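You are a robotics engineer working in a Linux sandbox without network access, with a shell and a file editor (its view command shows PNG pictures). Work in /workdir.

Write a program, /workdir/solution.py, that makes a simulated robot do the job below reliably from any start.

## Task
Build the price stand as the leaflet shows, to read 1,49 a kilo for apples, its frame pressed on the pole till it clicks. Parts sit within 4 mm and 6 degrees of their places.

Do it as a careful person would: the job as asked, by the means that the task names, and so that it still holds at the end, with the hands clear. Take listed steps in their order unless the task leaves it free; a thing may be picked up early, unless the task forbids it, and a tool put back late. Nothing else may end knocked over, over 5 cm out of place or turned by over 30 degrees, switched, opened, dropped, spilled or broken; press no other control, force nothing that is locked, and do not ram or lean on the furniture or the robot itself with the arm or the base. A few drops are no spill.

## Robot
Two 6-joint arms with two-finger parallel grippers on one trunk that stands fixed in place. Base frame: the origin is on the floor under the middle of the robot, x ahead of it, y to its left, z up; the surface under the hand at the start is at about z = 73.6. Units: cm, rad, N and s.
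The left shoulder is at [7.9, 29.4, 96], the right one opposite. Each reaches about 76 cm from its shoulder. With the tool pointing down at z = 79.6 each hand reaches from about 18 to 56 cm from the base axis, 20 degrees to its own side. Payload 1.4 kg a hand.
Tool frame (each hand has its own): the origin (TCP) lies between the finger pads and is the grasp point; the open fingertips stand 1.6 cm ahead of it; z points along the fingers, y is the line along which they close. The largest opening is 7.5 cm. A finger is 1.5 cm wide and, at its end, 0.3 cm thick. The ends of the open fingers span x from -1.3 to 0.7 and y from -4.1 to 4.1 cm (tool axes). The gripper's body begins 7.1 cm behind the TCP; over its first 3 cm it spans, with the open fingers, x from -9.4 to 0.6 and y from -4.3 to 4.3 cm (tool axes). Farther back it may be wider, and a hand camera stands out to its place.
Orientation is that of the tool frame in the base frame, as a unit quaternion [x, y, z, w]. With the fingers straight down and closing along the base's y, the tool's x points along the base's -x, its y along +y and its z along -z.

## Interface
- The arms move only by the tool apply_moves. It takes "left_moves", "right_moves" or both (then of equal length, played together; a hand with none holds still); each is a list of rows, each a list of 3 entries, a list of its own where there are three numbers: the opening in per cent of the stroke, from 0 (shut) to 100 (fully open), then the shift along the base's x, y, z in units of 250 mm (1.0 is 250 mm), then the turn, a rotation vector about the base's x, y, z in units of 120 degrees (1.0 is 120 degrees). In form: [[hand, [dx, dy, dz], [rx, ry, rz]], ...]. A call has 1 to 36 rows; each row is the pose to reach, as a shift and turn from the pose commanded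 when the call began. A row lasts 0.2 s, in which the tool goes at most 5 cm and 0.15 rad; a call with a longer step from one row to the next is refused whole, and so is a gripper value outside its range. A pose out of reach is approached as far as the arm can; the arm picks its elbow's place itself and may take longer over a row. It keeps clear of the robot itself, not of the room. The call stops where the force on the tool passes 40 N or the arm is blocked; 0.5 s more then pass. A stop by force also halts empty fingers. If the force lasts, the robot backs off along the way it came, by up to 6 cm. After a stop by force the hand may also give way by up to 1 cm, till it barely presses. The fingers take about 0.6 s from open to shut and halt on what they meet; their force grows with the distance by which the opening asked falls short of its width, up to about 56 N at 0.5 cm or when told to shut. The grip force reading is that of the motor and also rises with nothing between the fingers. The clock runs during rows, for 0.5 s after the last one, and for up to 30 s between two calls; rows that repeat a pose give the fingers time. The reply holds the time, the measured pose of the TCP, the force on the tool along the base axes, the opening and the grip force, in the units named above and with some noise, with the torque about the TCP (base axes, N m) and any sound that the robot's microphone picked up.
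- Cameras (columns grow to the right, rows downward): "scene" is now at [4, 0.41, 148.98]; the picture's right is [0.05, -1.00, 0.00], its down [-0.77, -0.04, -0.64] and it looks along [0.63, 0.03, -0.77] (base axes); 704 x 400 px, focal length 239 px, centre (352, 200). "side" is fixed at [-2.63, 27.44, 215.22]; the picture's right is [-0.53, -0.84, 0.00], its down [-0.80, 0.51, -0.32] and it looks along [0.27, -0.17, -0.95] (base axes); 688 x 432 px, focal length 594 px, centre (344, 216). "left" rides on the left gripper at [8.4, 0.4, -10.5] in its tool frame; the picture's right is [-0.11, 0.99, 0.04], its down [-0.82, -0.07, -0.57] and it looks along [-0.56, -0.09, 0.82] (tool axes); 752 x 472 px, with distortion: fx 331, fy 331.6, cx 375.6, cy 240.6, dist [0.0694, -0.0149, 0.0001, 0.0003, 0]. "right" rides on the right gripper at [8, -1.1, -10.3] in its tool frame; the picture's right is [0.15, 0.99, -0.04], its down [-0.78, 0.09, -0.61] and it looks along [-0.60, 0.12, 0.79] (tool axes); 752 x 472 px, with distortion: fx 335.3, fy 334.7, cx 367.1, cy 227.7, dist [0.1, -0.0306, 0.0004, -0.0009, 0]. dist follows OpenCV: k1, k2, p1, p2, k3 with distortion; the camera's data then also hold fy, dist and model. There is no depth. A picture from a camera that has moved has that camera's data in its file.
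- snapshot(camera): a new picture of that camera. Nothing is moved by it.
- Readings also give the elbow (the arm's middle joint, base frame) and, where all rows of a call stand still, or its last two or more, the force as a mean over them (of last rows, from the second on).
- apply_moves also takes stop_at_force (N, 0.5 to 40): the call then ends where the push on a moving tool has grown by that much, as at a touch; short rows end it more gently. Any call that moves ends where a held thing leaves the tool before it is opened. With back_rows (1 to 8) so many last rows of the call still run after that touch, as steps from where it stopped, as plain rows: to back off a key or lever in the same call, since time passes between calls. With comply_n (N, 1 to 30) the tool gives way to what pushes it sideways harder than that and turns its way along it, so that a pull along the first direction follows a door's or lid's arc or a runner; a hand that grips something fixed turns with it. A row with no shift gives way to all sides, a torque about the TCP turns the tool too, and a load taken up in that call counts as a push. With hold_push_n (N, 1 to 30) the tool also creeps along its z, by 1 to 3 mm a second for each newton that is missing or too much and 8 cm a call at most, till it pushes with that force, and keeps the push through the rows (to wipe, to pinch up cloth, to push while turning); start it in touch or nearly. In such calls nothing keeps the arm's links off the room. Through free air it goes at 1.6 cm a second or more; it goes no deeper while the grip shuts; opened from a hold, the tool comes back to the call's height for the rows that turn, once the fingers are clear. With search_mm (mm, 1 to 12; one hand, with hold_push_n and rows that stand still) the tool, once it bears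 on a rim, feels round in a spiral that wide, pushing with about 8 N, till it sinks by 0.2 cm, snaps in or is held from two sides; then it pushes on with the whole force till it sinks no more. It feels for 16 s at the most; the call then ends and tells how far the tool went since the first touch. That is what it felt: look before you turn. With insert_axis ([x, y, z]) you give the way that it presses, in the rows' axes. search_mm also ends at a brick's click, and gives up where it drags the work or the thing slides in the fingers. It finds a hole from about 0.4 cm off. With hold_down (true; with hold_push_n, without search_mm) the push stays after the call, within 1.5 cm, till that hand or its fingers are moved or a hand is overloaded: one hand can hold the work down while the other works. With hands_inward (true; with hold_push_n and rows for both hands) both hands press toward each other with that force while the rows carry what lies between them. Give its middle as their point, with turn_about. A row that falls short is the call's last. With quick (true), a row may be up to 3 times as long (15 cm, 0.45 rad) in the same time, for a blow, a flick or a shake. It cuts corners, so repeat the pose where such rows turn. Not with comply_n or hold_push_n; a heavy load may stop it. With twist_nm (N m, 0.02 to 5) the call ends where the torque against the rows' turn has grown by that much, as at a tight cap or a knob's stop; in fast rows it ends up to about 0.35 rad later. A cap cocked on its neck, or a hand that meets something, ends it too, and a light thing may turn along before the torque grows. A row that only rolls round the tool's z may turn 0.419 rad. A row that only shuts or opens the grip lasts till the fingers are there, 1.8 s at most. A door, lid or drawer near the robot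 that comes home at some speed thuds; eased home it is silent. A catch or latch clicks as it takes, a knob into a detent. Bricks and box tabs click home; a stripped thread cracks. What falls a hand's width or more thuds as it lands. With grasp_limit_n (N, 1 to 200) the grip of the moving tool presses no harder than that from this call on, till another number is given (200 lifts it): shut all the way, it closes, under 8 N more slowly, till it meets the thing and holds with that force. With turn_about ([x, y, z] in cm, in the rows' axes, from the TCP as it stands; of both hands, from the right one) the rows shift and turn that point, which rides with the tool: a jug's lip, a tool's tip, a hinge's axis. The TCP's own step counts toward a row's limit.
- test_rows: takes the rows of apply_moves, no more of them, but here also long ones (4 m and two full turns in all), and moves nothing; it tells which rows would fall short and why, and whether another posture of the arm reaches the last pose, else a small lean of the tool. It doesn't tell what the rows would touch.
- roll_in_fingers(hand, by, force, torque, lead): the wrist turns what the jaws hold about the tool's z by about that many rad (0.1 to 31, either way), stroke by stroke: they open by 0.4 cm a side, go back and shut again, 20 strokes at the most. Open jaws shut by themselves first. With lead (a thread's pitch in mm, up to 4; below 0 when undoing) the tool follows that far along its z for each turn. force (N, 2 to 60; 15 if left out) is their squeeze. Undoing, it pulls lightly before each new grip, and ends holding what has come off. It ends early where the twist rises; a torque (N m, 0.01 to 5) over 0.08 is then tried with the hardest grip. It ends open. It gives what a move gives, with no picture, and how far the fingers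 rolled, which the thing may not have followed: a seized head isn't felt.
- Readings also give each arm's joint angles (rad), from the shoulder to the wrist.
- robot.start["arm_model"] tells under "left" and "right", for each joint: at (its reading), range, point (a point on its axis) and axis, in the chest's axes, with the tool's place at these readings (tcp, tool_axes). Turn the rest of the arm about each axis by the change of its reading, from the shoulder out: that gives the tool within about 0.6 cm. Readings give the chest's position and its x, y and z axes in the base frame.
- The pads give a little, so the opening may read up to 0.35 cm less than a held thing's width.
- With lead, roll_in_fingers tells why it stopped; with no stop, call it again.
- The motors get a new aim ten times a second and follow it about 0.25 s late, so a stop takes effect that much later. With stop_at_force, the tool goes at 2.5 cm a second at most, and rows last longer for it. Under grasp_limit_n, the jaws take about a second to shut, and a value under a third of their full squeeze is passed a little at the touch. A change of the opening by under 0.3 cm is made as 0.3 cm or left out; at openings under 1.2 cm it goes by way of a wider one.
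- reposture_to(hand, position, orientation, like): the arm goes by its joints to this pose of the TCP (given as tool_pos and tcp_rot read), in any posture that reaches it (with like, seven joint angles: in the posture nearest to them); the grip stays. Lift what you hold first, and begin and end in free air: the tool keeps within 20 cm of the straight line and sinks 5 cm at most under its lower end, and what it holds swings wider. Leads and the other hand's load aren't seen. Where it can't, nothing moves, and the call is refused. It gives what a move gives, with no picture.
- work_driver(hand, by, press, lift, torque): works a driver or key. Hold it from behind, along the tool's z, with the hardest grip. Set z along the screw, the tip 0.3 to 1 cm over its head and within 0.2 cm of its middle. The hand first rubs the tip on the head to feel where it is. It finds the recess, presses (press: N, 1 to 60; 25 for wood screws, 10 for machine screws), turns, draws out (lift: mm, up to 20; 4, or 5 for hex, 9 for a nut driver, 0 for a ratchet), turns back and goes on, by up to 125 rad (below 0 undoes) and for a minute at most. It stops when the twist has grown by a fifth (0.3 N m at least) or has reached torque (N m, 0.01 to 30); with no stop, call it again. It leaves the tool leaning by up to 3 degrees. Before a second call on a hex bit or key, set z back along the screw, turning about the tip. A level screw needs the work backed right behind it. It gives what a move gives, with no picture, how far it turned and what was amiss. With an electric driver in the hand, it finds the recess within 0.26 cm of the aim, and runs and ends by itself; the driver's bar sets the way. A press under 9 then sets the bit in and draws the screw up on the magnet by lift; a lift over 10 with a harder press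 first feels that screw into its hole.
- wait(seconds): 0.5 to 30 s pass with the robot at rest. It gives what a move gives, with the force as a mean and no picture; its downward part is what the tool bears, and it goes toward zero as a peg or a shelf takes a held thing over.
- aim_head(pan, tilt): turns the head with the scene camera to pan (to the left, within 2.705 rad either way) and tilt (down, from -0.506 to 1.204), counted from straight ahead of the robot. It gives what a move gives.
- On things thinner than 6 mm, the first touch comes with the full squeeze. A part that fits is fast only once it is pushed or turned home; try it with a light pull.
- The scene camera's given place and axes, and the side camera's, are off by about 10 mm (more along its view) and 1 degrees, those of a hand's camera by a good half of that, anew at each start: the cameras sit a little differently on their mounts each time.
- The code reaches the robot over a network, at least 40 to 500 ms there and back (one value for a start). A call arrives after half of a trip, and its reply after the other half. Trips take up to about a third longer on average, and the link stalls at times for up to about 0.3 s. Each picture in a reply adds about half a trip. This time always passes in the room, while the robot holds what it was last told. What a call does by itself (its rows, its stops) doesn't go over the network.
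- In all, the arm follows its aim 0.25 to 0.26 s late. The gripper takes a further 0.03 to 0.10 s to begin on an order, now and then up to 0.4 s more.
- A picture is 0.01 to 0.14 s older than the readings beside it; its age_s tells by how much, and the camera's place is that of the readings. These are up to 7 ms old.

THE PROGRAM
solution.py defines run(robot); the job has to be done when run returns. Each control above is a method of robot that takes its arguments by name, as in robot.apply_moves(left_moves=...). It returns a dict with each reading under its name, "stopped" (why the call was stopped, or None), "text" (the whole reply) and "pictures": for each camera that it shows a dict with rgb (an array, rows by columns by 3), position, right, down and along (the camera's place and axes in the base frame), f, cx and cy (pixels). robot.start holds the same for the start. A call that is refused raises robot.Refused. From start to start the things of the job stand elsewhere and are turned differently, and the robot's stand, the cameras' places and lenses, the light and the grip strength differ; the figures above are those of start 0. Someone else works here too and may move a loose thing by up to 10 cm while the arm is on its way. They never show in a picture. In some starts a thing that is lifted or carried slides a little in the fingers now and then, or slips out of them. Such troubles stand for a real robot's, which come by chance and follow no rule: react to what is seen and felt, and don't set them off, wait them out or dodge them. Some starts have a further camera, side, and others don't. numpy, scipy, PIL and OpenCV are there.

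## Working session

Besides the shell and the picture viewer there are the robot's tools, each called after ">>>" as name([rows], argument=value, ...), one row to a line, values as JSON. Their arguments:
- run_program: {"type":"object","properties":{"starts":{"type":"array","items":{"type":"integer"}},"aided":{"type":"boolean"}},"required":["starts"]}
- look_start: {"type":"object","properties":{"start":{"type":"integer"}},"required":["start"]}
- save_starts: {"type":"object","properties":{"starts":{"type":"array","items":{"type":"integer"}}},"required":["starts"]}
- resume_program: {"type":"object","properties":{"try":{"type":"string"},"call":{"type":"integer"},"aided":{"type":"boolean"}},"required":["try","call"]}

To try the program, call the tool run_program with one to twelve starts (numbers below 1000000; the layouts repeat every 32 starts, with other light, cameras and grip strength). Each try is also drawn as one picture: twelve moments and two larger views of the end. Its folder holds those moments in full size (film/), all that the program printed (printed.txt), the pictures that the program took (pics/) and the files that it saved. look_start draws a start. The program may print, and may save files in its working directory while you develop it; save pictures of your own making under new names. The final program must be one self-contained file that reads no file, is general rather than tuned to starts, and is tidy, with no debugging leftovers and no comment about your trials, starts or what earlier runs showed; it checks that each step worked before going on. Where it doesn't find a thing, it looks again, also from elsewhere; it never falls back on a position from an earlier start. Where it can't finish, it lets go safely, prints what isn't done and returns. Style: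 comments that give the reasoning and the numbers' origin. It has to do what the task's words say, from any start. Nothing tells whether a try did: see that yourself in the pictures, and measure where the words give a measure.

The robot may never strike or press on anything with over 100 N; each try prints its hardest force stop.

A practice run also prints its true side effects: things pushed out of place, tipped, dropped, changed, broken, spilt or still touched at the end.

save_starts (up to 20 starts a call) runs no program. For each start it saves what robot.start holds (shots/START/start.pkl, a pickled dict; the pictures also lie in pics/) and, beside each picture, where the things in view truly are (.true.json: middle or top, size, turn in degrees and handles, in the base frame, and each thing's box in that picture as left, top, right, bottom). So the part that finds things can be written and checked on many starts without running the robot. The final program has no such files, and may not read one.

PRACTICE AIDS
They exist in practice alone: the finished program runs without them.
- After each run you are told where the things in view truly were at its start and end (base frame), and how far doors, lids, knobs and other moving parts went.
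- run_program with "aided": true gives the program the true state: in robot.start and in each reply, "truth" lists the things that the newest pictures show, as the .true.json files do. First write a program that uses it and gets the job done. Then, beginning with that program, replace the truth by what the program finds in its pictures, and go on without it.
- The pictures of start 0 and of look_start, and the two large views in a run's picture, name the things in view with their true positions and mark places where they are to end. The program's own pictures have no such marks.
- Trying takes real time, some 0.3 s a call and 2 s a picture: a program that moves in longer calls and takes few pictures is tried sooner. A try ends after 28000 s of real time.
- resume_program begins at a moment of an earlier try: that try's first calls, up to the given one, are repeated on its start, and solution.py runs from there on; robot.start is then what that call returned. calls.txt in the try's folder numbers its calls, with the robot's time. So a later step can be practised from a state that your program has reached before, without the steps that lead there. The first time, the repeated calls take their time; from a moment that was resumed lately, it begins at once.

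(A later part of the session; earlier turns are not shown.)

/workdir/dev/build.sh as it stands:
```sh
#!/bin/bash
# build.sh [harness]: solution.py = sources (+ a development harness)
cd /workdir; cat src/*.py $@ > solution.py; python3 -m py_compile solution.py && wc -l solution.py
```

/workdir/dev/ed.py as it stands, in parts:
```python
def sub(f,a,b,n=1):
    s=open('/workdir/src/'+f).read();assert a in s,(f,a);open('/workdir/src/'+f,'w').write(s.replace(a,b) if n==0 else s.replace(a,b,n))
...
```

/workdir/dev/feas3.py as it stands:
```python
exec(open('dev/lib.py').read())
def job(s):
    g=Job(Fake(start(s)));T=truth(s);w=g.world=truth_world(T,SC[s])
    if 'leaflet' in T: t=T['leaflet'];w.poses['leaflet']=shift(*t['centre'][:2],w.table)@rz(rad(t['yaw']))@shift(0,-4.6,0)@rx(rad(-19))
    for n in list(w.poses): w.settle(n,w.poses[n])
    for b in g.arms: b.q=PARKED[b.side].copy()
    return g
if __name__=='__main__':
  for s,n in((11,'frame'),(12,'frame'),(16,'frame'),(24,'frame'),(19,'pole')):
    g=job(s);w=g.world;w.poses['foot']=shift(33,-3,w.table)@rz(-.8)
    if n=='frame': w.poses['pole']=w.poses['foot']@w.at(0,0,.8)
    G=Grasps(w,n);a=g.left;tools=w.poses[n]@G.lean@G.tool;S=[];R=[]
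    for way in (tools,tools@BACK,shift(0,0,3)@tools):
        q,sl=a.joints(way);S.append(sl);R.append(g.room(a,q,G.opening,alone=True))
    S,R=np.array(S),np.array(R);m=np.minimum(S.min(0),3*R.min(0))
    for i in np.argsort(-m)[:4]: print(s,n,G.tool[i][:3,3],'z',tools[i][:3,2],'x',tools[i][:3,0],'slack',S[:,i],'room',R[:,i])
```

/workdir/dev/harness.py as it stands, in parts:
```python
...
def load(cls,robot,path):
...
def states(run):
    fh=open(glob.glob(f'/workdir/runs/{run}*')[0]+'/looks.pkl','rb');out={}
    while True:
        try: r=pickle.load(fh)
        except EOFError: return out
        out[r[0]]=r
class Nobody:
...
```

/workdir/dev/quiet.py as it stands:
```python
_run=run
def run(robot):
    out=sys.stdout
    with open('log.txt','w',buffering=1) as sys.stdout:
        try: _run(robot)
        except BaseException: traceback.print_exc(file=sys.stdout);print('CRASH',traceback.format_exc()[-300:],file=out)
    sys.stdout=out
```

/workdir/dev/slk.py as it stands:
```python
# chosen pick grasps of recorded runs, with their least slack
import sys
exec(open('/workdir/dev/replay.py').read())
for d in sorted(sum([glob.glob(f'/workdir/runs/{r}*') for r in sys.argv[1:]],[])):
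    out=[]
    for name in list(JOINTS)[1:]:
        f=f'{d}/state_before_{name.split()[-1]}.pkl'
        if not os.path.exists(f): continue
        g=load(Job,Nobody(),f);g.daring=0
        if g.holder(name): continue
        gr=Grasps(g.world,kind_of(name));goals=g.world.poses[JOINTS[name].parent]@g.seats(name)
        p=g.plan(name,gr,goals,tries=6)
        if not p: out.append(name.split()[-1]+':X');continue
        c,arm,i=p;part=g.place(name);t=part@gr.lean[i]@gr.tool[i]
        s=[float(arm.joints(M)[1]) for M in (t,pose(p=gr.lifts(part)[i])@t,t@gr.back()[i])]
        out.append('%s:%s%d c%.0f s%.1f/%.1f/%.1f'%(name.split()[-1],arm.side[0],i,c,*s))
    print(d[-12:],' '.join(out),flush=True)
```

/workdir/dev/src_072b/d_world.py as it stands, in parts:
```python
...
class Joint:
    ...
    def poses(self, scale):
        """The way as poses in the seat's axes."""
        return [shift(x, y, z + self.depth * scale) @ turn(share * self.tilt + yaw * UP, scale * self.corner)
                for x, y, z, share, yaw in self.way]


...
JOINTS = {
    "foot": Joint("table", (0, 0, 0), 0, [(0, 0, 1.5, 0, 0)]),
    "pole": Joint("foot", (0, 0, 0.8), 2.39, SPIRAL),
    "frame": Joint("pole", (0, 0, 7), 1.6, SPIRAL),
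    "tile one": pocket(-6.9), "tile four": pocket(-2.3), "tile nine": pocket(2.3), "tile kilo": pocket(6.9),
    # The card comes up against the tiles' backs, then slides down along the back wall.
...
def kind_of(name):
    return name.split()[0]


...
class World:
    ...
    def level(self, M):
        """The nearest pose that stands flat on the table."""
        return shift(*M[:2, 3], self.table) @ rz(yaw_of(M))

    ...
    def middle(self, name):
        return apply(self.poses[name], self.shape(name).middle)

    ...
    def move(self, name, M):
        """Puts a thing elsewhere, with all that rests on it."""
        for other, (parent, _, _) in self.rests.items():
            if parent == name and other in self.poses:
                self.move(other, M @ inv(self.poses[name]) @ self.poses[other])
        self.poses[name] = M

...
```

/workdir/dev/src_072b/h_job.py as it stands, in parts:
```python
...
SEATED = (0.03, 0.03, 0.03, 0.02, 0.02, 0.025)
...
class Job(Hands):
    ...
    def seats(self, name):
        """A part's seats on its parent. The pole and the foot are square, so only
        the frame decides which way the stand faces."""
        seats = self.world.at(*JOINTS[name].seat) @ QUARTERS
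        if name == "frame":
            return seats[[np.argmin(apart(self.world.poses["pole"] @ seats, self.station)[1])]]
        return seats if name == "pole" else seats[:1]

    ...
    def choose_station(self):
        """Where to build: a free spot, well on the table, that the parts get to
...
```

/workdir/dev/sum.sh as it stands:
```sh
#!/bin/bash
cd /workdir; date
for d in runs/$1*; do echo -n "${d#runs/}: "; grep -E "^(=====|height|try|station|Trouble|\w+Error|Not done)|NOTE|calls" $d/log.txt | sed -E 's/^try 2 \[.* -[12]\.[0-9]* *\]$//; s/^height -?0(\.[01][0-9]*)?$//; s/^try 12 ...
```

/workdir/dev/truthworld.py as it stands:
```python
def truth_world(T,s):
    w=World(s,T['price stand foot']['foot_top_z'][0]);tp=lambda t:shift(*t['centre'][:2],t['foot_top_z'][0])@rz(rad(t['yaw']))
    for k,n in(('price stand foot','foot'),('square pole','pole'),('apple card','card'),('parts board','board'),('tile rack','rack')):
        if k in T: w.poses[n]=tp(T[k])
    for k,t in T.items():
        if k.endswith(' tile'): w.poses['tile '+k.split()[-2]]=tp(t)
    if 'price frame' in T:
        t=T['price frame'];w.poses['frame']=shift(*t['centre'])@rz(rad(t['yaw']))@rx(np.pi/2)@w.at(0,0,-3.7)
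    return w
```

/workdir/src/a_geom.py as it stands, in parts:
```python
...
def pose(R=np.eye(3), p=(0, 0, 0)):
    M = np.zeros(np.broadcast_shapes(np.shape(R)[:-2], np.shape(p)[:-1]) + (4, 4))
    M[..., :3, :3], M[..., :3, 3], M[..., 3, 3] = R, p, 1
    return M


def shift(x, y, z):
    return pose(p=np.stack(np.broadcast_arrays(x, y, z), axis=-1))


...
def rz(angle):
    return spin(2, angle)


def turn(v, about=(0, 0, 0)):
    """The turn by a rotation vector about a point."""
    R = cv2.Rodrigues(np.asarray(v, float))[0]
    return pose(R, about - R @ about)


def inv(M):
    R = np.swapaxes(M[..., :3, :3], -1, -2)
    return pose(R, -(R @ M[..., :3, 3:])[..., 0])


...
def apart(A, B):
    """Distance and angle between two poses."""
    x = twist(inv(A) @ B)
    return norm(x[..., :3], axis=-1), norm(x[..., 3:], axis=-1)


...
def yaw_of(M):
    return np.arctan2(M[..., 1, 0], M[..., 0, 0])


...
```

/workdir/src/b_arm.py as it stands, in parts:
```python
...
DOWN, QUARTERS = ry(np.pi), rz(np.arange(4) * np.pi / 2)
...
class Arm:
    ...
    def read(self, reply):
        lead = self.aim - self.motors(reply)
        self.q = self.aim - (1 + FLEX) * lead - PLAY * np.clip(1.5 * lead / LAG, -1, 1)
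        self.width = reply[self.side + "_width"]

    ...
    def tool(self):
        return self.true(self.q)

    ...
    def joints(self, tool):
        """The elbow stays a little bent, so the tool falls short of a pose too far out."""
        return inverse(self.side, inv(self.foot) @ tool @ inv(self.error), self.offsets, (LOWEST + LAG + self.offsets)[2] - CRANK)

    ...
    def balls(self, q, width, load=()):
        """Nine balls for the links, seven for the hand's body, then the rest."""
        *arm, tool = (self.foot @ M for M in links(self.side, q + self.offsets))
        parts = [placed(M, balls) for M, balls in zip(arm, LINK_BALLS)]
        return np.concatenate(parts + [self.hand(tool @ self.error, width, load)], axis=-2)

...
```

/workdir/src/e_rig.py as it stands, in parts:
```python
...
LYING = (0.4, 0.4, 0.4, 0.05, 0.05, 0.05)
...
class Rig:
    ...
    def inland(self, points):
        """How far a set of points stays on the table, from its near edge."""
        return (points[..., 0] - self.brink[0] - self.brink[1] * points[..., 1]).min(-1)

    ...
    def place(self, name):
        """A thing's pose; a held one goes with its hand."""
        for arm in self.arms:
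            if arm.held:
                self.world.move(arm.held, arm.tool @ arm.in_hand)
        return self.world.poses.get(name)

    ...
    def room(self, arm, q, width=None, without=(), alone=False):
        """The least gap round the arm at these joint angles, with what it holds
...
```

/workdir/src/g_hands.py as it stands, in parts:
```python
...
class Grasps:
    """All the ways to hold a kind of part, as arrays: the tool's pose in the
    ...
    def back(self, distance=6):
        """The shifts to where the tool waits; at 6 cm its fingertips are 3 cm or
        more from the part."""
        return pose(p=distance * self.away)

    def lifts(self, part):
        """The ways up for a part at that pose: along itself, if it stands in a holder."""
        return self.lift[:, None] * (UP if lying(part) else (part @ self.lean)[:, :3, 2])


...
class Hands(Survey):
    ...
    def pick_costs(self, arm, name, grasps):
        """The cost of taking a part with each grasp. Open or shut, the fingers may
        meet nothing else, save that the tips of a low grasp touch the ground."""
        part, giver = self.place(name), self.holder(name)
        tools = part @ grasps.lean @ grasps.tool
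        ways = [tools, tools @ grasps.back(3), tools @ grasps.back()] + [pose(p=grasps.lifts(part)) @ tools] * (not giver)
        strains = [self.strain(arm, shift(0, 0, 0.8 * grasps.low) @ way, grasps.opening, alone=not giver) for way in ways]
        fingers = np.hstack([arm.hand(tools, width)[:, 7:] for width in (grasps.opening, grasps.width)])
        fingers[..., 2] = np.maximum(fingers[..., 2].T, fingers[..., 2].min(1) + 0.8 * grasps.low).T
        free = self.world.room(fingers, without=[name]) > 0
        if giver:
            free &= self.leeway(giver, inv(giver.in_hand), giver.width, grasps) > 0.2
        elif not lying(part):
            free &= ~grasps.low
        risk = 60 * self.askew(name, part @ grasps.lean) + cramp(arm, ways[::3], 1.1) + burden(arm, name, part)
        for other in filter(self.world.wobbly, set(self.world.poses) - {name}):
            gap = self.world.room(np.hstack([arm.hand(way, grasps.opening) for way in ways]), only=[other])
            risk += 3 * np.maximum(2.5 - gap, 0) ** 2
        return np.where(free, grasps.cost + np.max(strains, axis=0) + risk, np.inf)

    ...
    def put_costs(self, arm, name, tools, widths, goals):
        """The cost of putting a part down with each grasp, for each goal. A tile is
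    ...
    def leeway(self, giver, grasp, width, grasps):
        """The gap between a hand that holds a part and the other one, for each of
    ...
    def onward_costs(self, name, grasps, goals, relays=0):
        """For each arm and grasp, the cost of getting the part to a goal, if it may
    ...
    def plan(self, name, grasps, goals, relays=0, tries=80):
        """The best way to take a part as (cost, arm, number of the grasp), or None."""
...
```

```bash
cd /workdir; cat > /tmp/t1.py <<'E'
exec(open('/workdir/dev/replay.py').read())
S=states('076_start678')
for n in (176,178,203):
    g=load(Job,Nobody(),S[n][1]);name='tile four';gr=Grasps(g.world,'tile');goals=g.world.poses['frame']@g.seats(name);a=g.left;part=g.place(name)
    for i in (54,55):
        t=part@gr.tool[i];ways=[t,t@gr.back(3)[i],t@gr.back()[i],pose(p=gr.lifts(part)[i])@t]
        print(n,i,[(round(float(a.joints(w)[1]),1),round(float(g.room(a,a.joints(w)[0],gr.opening[i],alone=True)),1)) for w in ways],a.joints(ways[2])[0])
    g.daring=0;p=g.plan(name,gr,goals,2);print(p and (p[0],p[1].side,p[2]))
E
python3 /tmp/t1.py
```

```text
176 54 [(0.4, 0.7), (1.5, 1.7), (2.4, 4.0), (0.1, 2.5)] [-1.18  1.11  0.89  0.56 -0.77 -0.77]
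176 55 [(-2.3, 0.2), (-1.4, 2.0), (-0.7, 4.5), (-2.7, 2.3)] [-1.13  1.27  0.46  0.95 -0.62 -0.81]
(np.float64(13.001663909008533), 'left', 54)
178 54 [(-0.4, 0.3), (0.6, 1.7), (1.4, 4.1), (-0.9, 2.2)] [-1.17  1.15  0.76  0.68 -0.75 -0.8 ]
178 55 [(-3.1, 0.7), (-2.3, 2.4), (-1.7, 3.8), (-3.7, 2.4)] [-1.12  1.25  0.46  0.99 -0.6  -0.84]
(np.float64(28.172100749232758), 'right', 19)
203 54 [(2.0, 0.7), (3.3, 1.7), (4.4, 4.5), (1.5, 2.5)] [-1.11  0.98  1.11  0.42 -0.64 -0.65]
203 55 [(-1.0, -0.1), (-0.0, 1.7), (0.8, 4.5), (-1.6, 2.1)] [-1.06  1.15  0.65  0.83 -0.51 -0.68]
(np.float64(7.477262276534979), 'left', 54)
```

```bash
cd /workdir; cat dev/x_go.py; sed -n 176,182p runs/076_start678/calls.txt | cut -c1-80; echo 076_start678 > dev/resume.txt; dev/build.sh dev/harness.py dev/x_go.py dev/quiet.py
```

```text
def run(robot):
    import re
    best=None
    for path in sorted(glob.glob('/workdir/runs/'+open('/workdir/dev/resume.txt').read().strip()+'*/looks.pkl')):
        for n,r in states(path.split('/')[-2]).items():
            d=pickle.loads(r[1])[1]
            e=max(np.abs(a.motors(robot.start)-a.q).max() for a in d['arms'])
            if best is None or e<best[0]: best=(e,path,r)
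    g=load(Job,robot,best[2][1]);print(best[:2],best[2][0])
    for a in g.arms: a.reset(robot.start)
    w=g.world;todo=[n for n in list(JOINTS)[1:] if w.rests[n][2] is None][:1]
    for k in range(3):
        try: g.note('=====',todo[0]);g.step(todo[0],k);break
        except Trouble as t: print('Trouble with the x:',t)
    print('calls',g.robot.n)
176 501.8 s apply_moves
177 502.1 s snapshot
178 509.4 s apply_moves
179 509.6 s snapshot
180 511.9 s apply_moves
181 513.3 s apply_moves
182 515.4 s apply_moves
2564 solution.py
```

>>> resume_program(try="076_start678", call=178)

```text
start 678: the program ran to its end; ended at 812 s after 118 calls; force stops 0; side effects: none; picture: runs/077_start678/film.png
truly, at the start (base frame, cm): price stand foot middle [57.3, 9.1, 74.8], turned 59.0 degrees; square pole middle [53.9, 24.1, 78.7], turned -1.0 degrees; figure one tile middle [34.9, -20.4, 77.2], turned -106.0 degrees; figure four tile middle [42.7, -22.6, 77.2], turned -106.0 degrees; figure nine tile middle [38.7, -5.6, 77.2], turned -106.0 degrees; kilo tile middle [47.2, -8.0, 77.2], turned -106.0 degrees; apple card middle [58.3, 37.1, 80.7], turned -85.0 degrees; price frame middle [42.3, 10.8, 74.2], turned -68.0 degrees; figure seven tile middle [36.7, -13.0, 77.2], turned -106.0 degrees; tile rack middle [40.9, -14.2, 74.6], turned -106.0 degrees; figure six tile middle [45.1, -15.4, 77.2], turned -106.0 degrees; parts board middle [53.8, 33.5, 74.9], turned -85.0 degrees
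truly, at the end (base frame, cm): price stand foot middle [34.8, 30.0, 74.8], turned 24.0 degrees; square pole middle [34.7, 30.0, 78.5], turned -66.0 degrees; figure one tile middle [31.1, 36.7, 87.2], turned -66.0 degrees; figure four tile middle [33.2, 32.2, 87.3], turned -66.0 degrees; figure nine tile middle [38.7, -5.7, 77.2], turned -105.0 degrees; kilo tile middle [46.6, -8.1, 77.2], turned -105.0 degrees; apple card middle [58.3, 37.1, 80.7], turned -85.0 degrees; price frame middle [34.7, 30.2, 85.3], turned -66.0 degrees; parts board middle [53.8, 33.5, 74.9], turned -85.0 degrees; figure seven tile middle [36.7, -13.1, 77.2], turned -105.0 degrees; tile rack middle [40.7, -14.2, 74.6], turned -105.0 degrees; figure six tile middle [44.7, -15.3, 77.2], turned -105.0 degrees
```

```bash
cd /workdir; dev/sum.sh 077; grep -E "look|grip|Trouble|try" runs/077_start678/log.txt | sed -E 's/ miss.* w/ w/; s/doubt[^S]*//; s/ d[lr]\[[^]]*\]//g; s/ +/ /g' | cut -c1-130 | head -70
```

```text
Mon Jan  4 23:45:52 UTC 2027
077_start678: |fo ! no hand can reach the tile four |fo ! no hand can reach the tile four |fo calls 296 
(np.float64(0.00284224308146883), '/workdir/runs/076_start678/looks.pkl') 178
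 look[184] r S[0.65] rack:0.68 nine:0.00 seven:0.27 kilo:0.00 six:0.24 four:0.32 d_tile four[-0.03 -0.04 -0. -0.37 -0.1 -0.4 ]
 look[186] r S[0.61, 0.61] rack:0.58 nine:0.00 seven:0.74 kilo:0.00 six:0.49 four:0.69 d_tile four[-0.06 -0.06 0. 0.23 0.14 -4.21]
 look[189] r S[0.63] rack:0.60 nine:0.00 seven:0.85 kilo:0.00 six:0.37 four:0.68 d_tile four[-0.06 0. -0. -0.44 0.04 -2.11]
 mv[191] r grip 0.0 w0.32
 look[194] r S[0.68] four:0.80 rack:0.63 nine:0.00 seven:0.85 kilo:0.00 six:0.49 d_tile four[-0.49 -0.01 -0.03 0.08 3.33 0.14]
 look[196] r S[0.57, 0.57] four:0.51 d_tile four[-0.05 0.01 -0.02 0.11 0.16 0.04]
Trouble with the x: no hand can reach the tile four
 look[202] r S[0.68] four:0.76 d_tile four[ 0.5 -0. -0.01 0.02 -2.46 -0.01]
Trouble with the x: no hand can reach the tile four
 look[208] r S[0.65] four:0.70 d_tile four[ 0.02 -0.05 -0.15 -0.21 -0.28 0.09]
 look[212] l+r S[0.78] four:0.88/0.74 d_tile four[ 0.13 -0.17 0.12 -0.06 0.04 -0.72]
 look[215] l+r S[0.78] four:0.88/0.76 d_tile four[-0.03 0.06 -0.1 0.1 0.19 0.04]
 look[221] l+r S[0.79] four:0.87/0.36 d_tile four[ 0. 0.03 0.06 -0.1 -0.12 -0.13]
 mv[224] l grip 0.0 w6.05
 mv[226] r grip 0.0 w0.32
 mv[228] r grip 0.0 w2.84
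 look[231] l S[0.81] four:0.90 d_tile four[ 0.06 -0.07 -0.01 0.17 -0.31 0.13]
 look[234] l S[0.81] four:0.91 d_tile four[-0. 0.09 0.03 -0.3 0.02 0.19]
 look[237] r+l S[0.86] four:0.92/0.91 d_tile four[-0.08 -0.06 0.16 0.19 -0.15 -0.16]
 look[240] r+l S[0.82] four:0.84/0.91 d_tile four[-0.02 -0.03 0.01 -0.14 -0.01 0.75]
 look[243] r+l S[0.77] four:0.77/0.93 d_tile four[ 0. 0.03 0.01 0.17 -0.11 -0.43]
 mv[244] r grip 0.0 w4.10
 mv[246] l grip 0.0 w6.05
 mv[248] l grip 0.0 w7.49
 look[251] r S[0.75] four:0.82 d_tile four[-0.01 0.13 0.05 0.58 -0.06 -0.03]
 look[255] r S[0.72] four:0.77 d_tile four[ 0.03 -0.15 -0.04 -1.61 0.12 -0.21]
 look[258] l+r S[0.77] four:0.80/0.80 d_tile four[-0.05 -0.14 -0.04 0.68 0.05 -0.2 ]
 look[261] l+r S[0.77] four:0.83/0.79 d_tile four[ 0.01 -0.05 -0.02 -0.43 0.05 -0.07]
 look[264] l+r S[0.77] four:0.80/0.83 d_tile four[-0.01 0.04 0.02 0.06 -0.06 0.17]
 mv[265] l grip 0.0 w0.32
 mv[267] r grip 0.0 w4.10
 mv[269] r grip 0.0 w6.62
 look[272] l S[0.69] four:0.73 d_tile four[ 0.02 0.01 0.05 0.19 -0.17 -0.09]
 look[278] l+r S[0.69] foot:0.87/0.97 pole:0.50/0.00 frame:0.65/0.78 one:0.61/0.87 four:0.72/0.89 d_tile four[ 0.16 0.06 0.15 0.07
 look[281] l+r S[0.69] foot:0.87/0.97 pole:0.49/0.00 frame:0.67/0.76 one:0.63/0.87 four:0.63/0.83 d_tile four[ 0.04 0.08 -0.09 0.1
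 look[288] l+r S[0.66] foot:0.87/0.92 pole:0.52/0.00 frame:0.65/0.69 one:0.64/0.95 four:0.73/0.88 d_tile four[ 0.01 -0.03 0.03 -0.
try 2 [-0.02 0.03 -1.56]
 mv[290] l grip 0.0 w0.32
 mv[292] l grip 0.0 w1.51
 look[296] l+r S[0.65] foot:0.92/0.85 pole:0.00/0.57 frame:0.82/0.67 one:0.94/0.66 four:0.74/0.59 d_tile four[-0.02 -0.02 -0.12 0.
```

```bash
cd /workdir; cat > /tmp/t1.py <<'E'
exec(open('/workdir/dev/replay.py').read())
S=states('077_start678')
for n in (195,201,207):
    g=load(Job,Nobody(),S[n][1]);name='tile four';gr=Grasps(g.world,'tile');goals=g.world.poses['frame']@g.seats(name);a=g.left;part=g.place(name)
    print(n,'daring',g.daring)
    gap=g.leeway(g.right,inv(g.right.in_hand),g.right.width,gr)
    for g.daring in (0,1):
      for relays in range(3):
        th=g.onward_costs(name,gr,goals,relays)[a];pc=g.pick_costs(a,name,gr)
        print(' ',g.daring,relays,[(int(i),round(float(gap[i]),1),round(float(th[i])),float(np.round(pc[i]))) for i in np.flatnonzero((gap>0.2)&np.isfinite(th))][:9])
    for i in np.flatnonzero((gap>0.5)&np.isfinite(th)):
        t=part@gr.tool[i];ways=[shift(0,0,0.8*gr.low[i])@w for w in (t,t@gr.back(3)[i],t@gr.back()[i])]
        if a.joints(t)[1]>0: print('   ',i,[(round(float(a.joints(w)[1]),1),round(float(g.room(a,a.joints(w)[0],gr.opening[i])),1)) for w in ways+[t]])
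E
python3 /tmp/t1.py
```

```text
195 daring 0
  0 0 []
  0 1 []
  0 2 [(132, 0.5, 23, inf), (133, 0.3, 23, inf), (141, 0.2, 23, inf), (142, 0.6, 23, inf), (143, 0.7, 23, inf), (144, 0.7, 23, inf), (145, 0.7, 23, inf), (202, 0.4, 23, inf), (203, 0.3, 23, inf)]
  1 0 []
  1 1 []
  1 2 [(132, 0.5, 23, inf), (133, 0.3, 23, inf), (141, 0.2, 23, inf), (142, 0.6, 23, inf), (143, 0.7, 23, inf), (144, 0.7, 23, inf), (145, 0.7, 23, inf), (202, 0.4, 23, inf), (203, 0.3, 23, inf)]
    213 [(3.3, -0.1), (1.5, 2.3), (-0.4, 5.1), (2.8, 0.5)]
    214 [(8.8, -0.1), (7.6, 2.3), (6.4, 5.3), (8.2, 0.5)]
    215 [(13.9, -0.1), (13.2, 2.3), (12.7, 5.3), (13.3, 0.5)]
201 daring 0.5
  0 0 []
  0 1 []
  0 2 [(132, 0.5, 23, inf), (133, 0.3, 23, inf), (141, 0.2, 23, inf), (142, 0.6, 23, inf), (143, 0.7, 23, inf), (144, 0.7, 23, inf), (145, 0.8, 23, inf), (202, 0.5, 23, inf), (203, 0.3, 23, inf)]
  1 0 []
  1 1 []
  1 2 [(132, 0.5, 23, inf), (133, 0.3, 23, inf), (141, 0.2, 23, inf), (142, 0.6, 23, inf), (143, 0.7, 23, inf), (144, 0.7, 23, inf), (145, 0.8, 23, inf), (202, 0.5, 23, inf), (203, 0.3, 23, inf)]
    213 [(2.0, 0.0), (-0.0, 2.3), (-2.1, 5.3), (1.4, 0.5)]
    214 [(8.5, 0.0), (7.2, 2.3), (5.9, 5.2), (7.9, 0.5)]
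    215 [(14.8, 0.0), (14.2, 2.3), (13.7, 5.2), (14.1, 0.5)]
207 daring 1.0
  0 0 []
  0 1 []
  0 2 [(132, 0.3, 23, 8.0), (142, 0.4, 23, inf), (143, 0.5, 23, inf), (144, 0.5, 23, 9.0), (145, 0.5, 23, 9.0), (202, 0.3, 23, inf), (212, 0.4, 23, inf), (213, 0.5, 23, inf), (214, 0.5, 23, inf)]
  1 0 []
  1 1 []
  1 2 [(132, 0.3, 23, 8.0), (142, 0.4, 23, inf), (143, 0.5, 23, inf), (144, 0.5, 23, 9.0), (145, 0.5, 23, 9.0), (202, 0.3, 23, inf), (212, 0.4, 23, inf), (213, 0.5, 23, inf), (214, 0.5, 23, inf)]
    145 [(4.1, 0.5), (5.6, 3.1), (5.7, 4.6), (4.1, 0.5)]
```

```bash
cd /workdir; python3 - <<'E'
exec(open('/workdir/dev/ed.py').read())
sub('g_hands.py','''        tools = part @ grasps.lean @ grasps.tool
''','''        tools, pardon = part @ grasps.lean @ grasps.tool, 0.8 * grasps.low * (not giver)
''')
sub('g_hands.py','shift(0, 0, 0.8 * grasps.low) @ way','shift(0, 0, pardon) @ way')
sub('g_hands.py','.min(1) + 0.8 * grasps.low).T','.min(1) + pardon).T')
E
sed -i 's/pardon/allowance/g' src/g_hands.py; grep -n allowance src/g_hands.py; python3 dev/slk.py 076 074_start66[03] 073_start644 | sed -E 's/ s[-0-9./]*//g'; dev/build.sh dev/harness.py dev/quiet.py
```

```text
111:        tools, allowance = part @ grasps.lean @ grasps.tool, 0.8 * grasps.low * (not giver)
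113:        strains = [self.strain(arm, shift(0, 0, allowance) @ way, grasps.opening, alone=not giver) for way in ways]
115:        fingers[..., 2] = np.maximum(fingers[..., 2].T, fingers[..., 2].min(1) + allowance).T
073_start644 pole:l386 c2 one:r13 c2 four:r10 c2 nine:r16 c2 kilo:r13 c2 card:l283 c6
074_start660 pole:l386 c2 frame:l47 c7 one:r13 c2 four:r10 c2 nine:r13 c2 kilo:r13 c3 card:l472 c7
074_start663 pole:l37 c2 frame:l38 c8 one:r28 c2 four:r28 c3 nine:l4 c3 kilo:l2 c5 card:l282 c2
076_start668 pole:l32 c2 frame:l47 c7 one:r13 c2 four:r10 c2 nine:r13 c2 kilo:r10 c2 card:l417 c4
076_start669 pole:l27 c2 frame:l26 c8 one:r10 c2 four:r10 c2 nine:r13 c2 kilo:r10 c2 card:l282 c2
076_start671 pole:l388 c6 frame:l26 c8 one:r13 c2 four:r7 c2 nine:r13 c2 kilo:r14 c4 card:l277 c3
076_start672 pole:l32 c3 frame:l26 c8 one:r16 c2 four:r13 c2 nine:r16 c2 kilo:r16 c2 card:l542 c4
076_start673 pole:l386 c2 frame:l37 c8 one:r16 c2 four:r10 c2 nine:r40 c2 kilo:r13 c2 card:l282 c2
076_start678 pole:l386 c2 frame:r93 c8 one:l1 c3 four:X nine:l7 c2 kilo:l4 c2 card:l544 c7
076_start679 pole:l392 c4 frame:r26 c8 one:r10 c2 four:r7 c3 nine:r10 c2 kilo:r7 c4 card:l548 c5
076_start682 pole:l392 c4 one:r10 c2 four:r7 c2 nine:r11 c5 kilo:l1 c3 card:l432 c7
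076_start683 pole:l27 c2 frame:l555 c13 one:r10 c2 four:r10 c2 nine:r10 c2 kilo:r7 c2 card:l282 c4
076_start687 pole:l391 c3 frame:l26 c8 one:r7 c2 four:r16 c2 nine:r40 c2 kilo:r10 c2 card:l602 c8
076_start692 pole:l386 c2 frame:l47 c8 one:r13 c2 four:r10 c2 nine:r13 c2 kilo:r13 c3 card:l472 c7
076_start696 pole:l32 c2 one:r43 c2 four:r43 c2 nine:l7 c3 kilo:l1 c3 card:l417 c3
2549 solution.py
```

```bash
cd /workdir; cat dev/feas4.py; cat > /tmp/t2.py <<'E'
exec(open('/workdir/dev/replay.py').read())
W={}
for d in sorted(glob.glob('/workdir/runs/0[67]*')):
    f=d+'/state_before_foot.pkl'
    if os.path.exists(f): W[int(d.split('start')[1])%32]=f
pickle.dump(W,open('/workdir/dev/layouts.pkl','wb'))
for k in sorted(W):
    g=load(Job,Nobody(),W[k]);P=g.world.poses
    print('%2d %.2f'%(k,g.world.scale),' '.join('%s %2.0f %3.0f %4.0f'%(n[:2],*g.world.middle(n)[:2],np.degrees(yaw_of(P[n]))) for n in ('foot','board','rack','frame','leaflet') if n in P))
E
python3 /tmp/t2.py
```

```text
# best option for each part in each layout
exec(open('dev/feas3.py').read().split("if __name__")[0])
BR={s%32:find_brink(View(p),c,t) for s,p,c,t in pickle.load(open('/workdir/dev/heads.pkl','rb'))}
for s in map(int,sys.argv[1:]):
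    try: g=job(s)
    except Exception as e: print(s,'skip',repr(e));continue
    g.brink=BR[s%32];w=g.world;t=time.time();g.choose_station();w.poses["foot"]=g.station;out=f"{s:2d} {g.station[:2,3]} {np.degrees(yaw_of(g.station)):.0f} {time.time()-t:.0f}s"
    for name,joint in list(JOINTS.items())[1:]:
        goals=w.poses[joint.parent]@g.seats(name);G=Grasps(w,kind_of(name))
        if name in w.poses:
            for g.daring in (0,.5,1):
                o=g.plan(name,G,goals)
                if o: break
            H=o and np.isinf(g.put_costs(o[1],name,G.tool,G.width,goals).min(0)[o[2]])
            out+=f' {name[-4:]}:'+(f'{o[0]:.0f}{o[1].side[0]}{"H" if H else ""}{"!" if g.daring else ""}' if o else 'NONE')
        w.poses[name],w.rests[name]=goals[0],(joint.parent,SEATED,None)
    print(out,flush=True)
 0 0.96 fo 43  10 -120 bo 42  37  -88 ra 45 -20  -78 fr 37  45  -49 le 64  14  -87
 1 1.00 fo 41   0  -21 bo 50  21  -86 ra 47 -30  -99 fr 40  26 -129 le 69  -7  -97
 2 1.00 fo 40   1  -21 bo 46  26  -85 ra 50 -20  -54 fr 38  34   15 le 71  17 -101
 3 0.98 fo 53   3  -58 bo 51  29  -83 ra 48 -21  -69 fr 43  37   51 le 73   3  -90
 4 0.96 fo 54   2  -42 bo 54  34  -80 ra 46 -21  -82 fr 44  20    9 le 75   1  -95
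 5 0.99 fo 33  -3  -92 bo 53  14  -84 ra 47 -20 -111 fr 35  24   96 le 69   1  -95
 6 1.05 fo 58   9 -121 bo 54  33  -85 ra 42 -14 -105 fr 43  11  -67 le 80   2  -92
 7 0.94 fo 56  -3 -109 bo 50  30 -115 ra 53 -25  -82 fr 40  -4   82 le 71  -3  -90
 8 0.94 fo 49  -2  -96 bo 49  26 -108 ra 46 -23 -126 fr 39  25  156 le 68   6  -89
 9 0.99 fo 34  -6  -87 bo 45  20  -78 ra 39 -30  -70 fr 35  20  -32 le 64  -6  -95
10 1.05 fo 59   7 -136 bo 50  35 -104 ra 47 -19  -79 fr 35  24 -108 le 76  21  -86
11 0.97 fo 52   1   -5 bo 46  26  -89 ra 43 -24  -78 fr 75  32   93 le 71 -10  -87
12 1.01 fo 46  -2  176 bo 52  28  -91 ra 56 -28  -79 fr 66  23   91 le 81  -3  -91
13 1.03 fo 53  -3  -87 bo 46  31  -86 ra 48 -24  -87 fr 36  32  -40 le 74  -7  -85
14 1.02 fo 37   9  -85 bo 40  33  -82 ra 39 -14  -72 fr 32  31  103 le 60  18  -92
15 1.00 fo 36  10  -97 bo 52  33 -119 ra 46 -21 -113 fr 42  36  -20 le 72  -0  -93
16 1.07 fo 45   2  -45 bo 45  29  -94 ra 46 -25 -127 fr 58  25   88 le 68   1  -91
17 1.00 fo 45   5  -16 bo 59  32  -96 ra 40 -16  -65 fr 49  32 -121 le 72   2  -86
18 1.03 fo 29  11  -93 bo 38  38  -68 ra 47 -15 -109 fr 30  33  -81 le 63  15  -78
19 0.94 fo 59  -1    8 bo 54  29  -60 ra 47 -23 -120 fr 39  13 -137 le 74  10  -89
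20 1.06 fo 47   8  -96 bo 54  38 -123 ra 49 -18  -83 fr 43  47   18 le 69  -1  -88
21 1.03 fo 39  -8  -93 bo 60  14  -97 ra 52 -31 -137 fr 50  28   31 le 74 -11  -95
22 1.09 fo 41   8 -126 bo 40  42  -77 ra 47 -18 -115 fr 33  35 -159 le 65  10  -82
23 0.99 fo 36   6  -87 bo 39  44  -51 ra 55  -0  -96 fr 35  30   69 le 70  21  -80
24 1.00 fo 49   8  -49 bo 43  37  -99 ra 47 -15  -87 fr 66  22   93 le 80   9  -88
25 0.95 fo 41  10 -117 bo 56  33 -109 ra 42 -21  -84 fr 35  47   99 le 69   8  -98
26 0.95 fo 35  -2 -100 bo 54  25 -101 ra 34 -22  -94 fr 35  21  -35 le 63 -15  -92
27 0.96 fo 58   8  -88 bo 50  30  -77 ra 50 -22  -85 fr 41  40  -23 le 75  -8  -98
28 0.93 fo 38   9  -80 bo 46  30 -112 ra 47 -22  -47 fr 38  37   10 le 64  11  -89
29 1.01 fo 41 -11 -108 bo 47  21  -81 ra 43 -31  -42 fr 38  24   43 le 68  -5  -83
30 1.04 fo 49   6 -101 bo 56  36  -82 ra 47 -18  -70 fr 46  28  -20 le 76   1 -103
31 1.05 fo 58  -6  -56 bo 51  27  -67 ra 51 -29  -89 fr 41  17   55 le 78  -1  -90
```

```bash
cd /workdir; cat > dev/synth.py <<'E'
# dry runs of the planner on recombined layouts
exec(open('/workdir/dev/replay.py').read())
W=pickle.load(open('/workdir/dev/layouts.pkl','rb'));ALL={k:load(Job,Nobody(),f).world for k,f in W.items()}
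def synth(seed):
    r=np.random.default_rng(seed)
    while True:
        k=r.integers(32);g=load(Job,Nobody(),W[k]);w=g.world;w.rests['frame']=('table',LYING,None)
        def flat(M): return shift(M[0,3],M[1,3],0)@rz(yaw_of(M))
        dy=w.middle('board')[1]+w.middle('rack')[1]
        for n in ('foot','board','rack'):
            o=ALL[r.integers(32)];M=w.level(o.poses[n]);M[1,3]+=(dy-o.middle('board')[1]-o.middle('rack')[1])/2
            w.move(n,shift(*r.normal(0,1.5,2),0)@M@rz(r.normal(0,.1) if n!='foot' else r.uniform(0,7)))
        o=ALL[r.integers(32)];F=shift(0,0,w.table-o.table)@flat(w.poses['board'])@inv(flat(o.poses['board']))@o.poses['frame'];w.poses['frame']=F
        on=o.room(o.balls('frame',o.poses['frame']),only=['board'])<0.6
        if not on and w.middle('frame')[0]<w.middle('board')[0]: w.poses['frame']=turn([0,0,r.uniform(0,7)],w.middle('frame'))@F
        def gap(a,b): return w.room(w.balls(a,w.poses[a]),only=b)
        if gap('foot',['board','rack','frame'])<.8 or gap('rack',['board','frame'])<1 or not on and gap('frame',['board'])<.3: continue
        if w.middle('frame')[0]>75 or min(g.inland(w.balls(n,w.poses[n])) for n in ('foot','board','rack','frame'))<1: continue
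        if 'leaflet' in w.poses and gap('leaflet',['foot','board','rack','frame'])<1: continue
        return g,k
def dry(g):
    w=g.world;out='';bad=0
    try: g.choose_station()
    except Trouble as t: return str(t),1
    out=f"{g.station[:2,3].round()} {np.degrees(yaw_of(g.station)):.0f}"
    for name,joint in JOINTS.items():
        goals=g.station@QUARTERS if name=='foot' else w.poses[joint.parent]@g.seats(name);G=Grasps(w,kind_of(name))
        if name=='foot' and apart(goals,w.poses[name])[0].min()<1: continue
        for relays,g.daring in itertools.product(range(3),(0,.5,1)):
            o=g.plan(name,G,goals,relays,tries=20)
            if o: break
        H=o and np.isinf(g.put_costs(o[1],name,G.tool,G.width,goals).min(0)[o[2]])
        out+=f' {name.split()[-1][:2]}:'+(f'{o[0]:.0f}{o[1].side[0]}{"H"*bool(H)}{"R"*relays}{"!"*int(2*g.daring)}' if o else 'NONE');bad+=not o;g.daring=0
        w.poses[name]=goals[0]
        if name!='foot': w.rests[name]=(joint.parent,SEATED,None)
    return out,bad
if sys.argv[0].endswith('synth.py'):
    for s in eval(sys.argv[1]):
        g,k=synth(s);P=g.world.poses
        d=' '.join('%s %2.0f %3.0f %4.0f'%(n[:2],*g.world.middle(n)[:2],np.degrees(yaw_of(P[n]))) for n in ('foot','board','rack','frame'))
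        print(s,'k%d'%k,d,'|',dry(g)[0],flush=True)
E
export OMP_NUM_THREADS=1 OPENBLAS_NUM_THREADS=1
python3 dev/synth.py "range(0,80)" > /tmp/sy0.txt 2>&1 & python3 dev/synth.py "range(80,160)" > /tmp/sy1.txt 2>&1; wait; cat /tmp/sy[01].txt | grep -cE "\|"; cat /tmp/sy[01].txt | grep -E "NONE|R|!|room|Error"
```

```text
Still running in the background as job /tmp/bash_jobs.1000/c010cc1201aa (pid 22962).
```

```bash
sleep 420; cat /tmp/sy[01].txt | grep -cE "\|"; cat /tmp/sy[01].txt | grep -E "NONE|R|!|room|Error"
```

```text
56
15 k27 fo 53   0  -45 bo 59  31  -93 ra 53 -19 -146 fr 48  25  -32 | [32. -2.] -85 fo:3l po:2l fr:8lH on:2r fo:2r ni:2r ki:2r ca:22lHR
81 k3 fo 49   0   71 bo 48  30 -102 ra 48 -22  -95 fr 60  22   80 | [30.  0.] -85 fo:3l po:2l fr:15lH! on:2r fo:2r ni:2r ki:2r ca:5r
```

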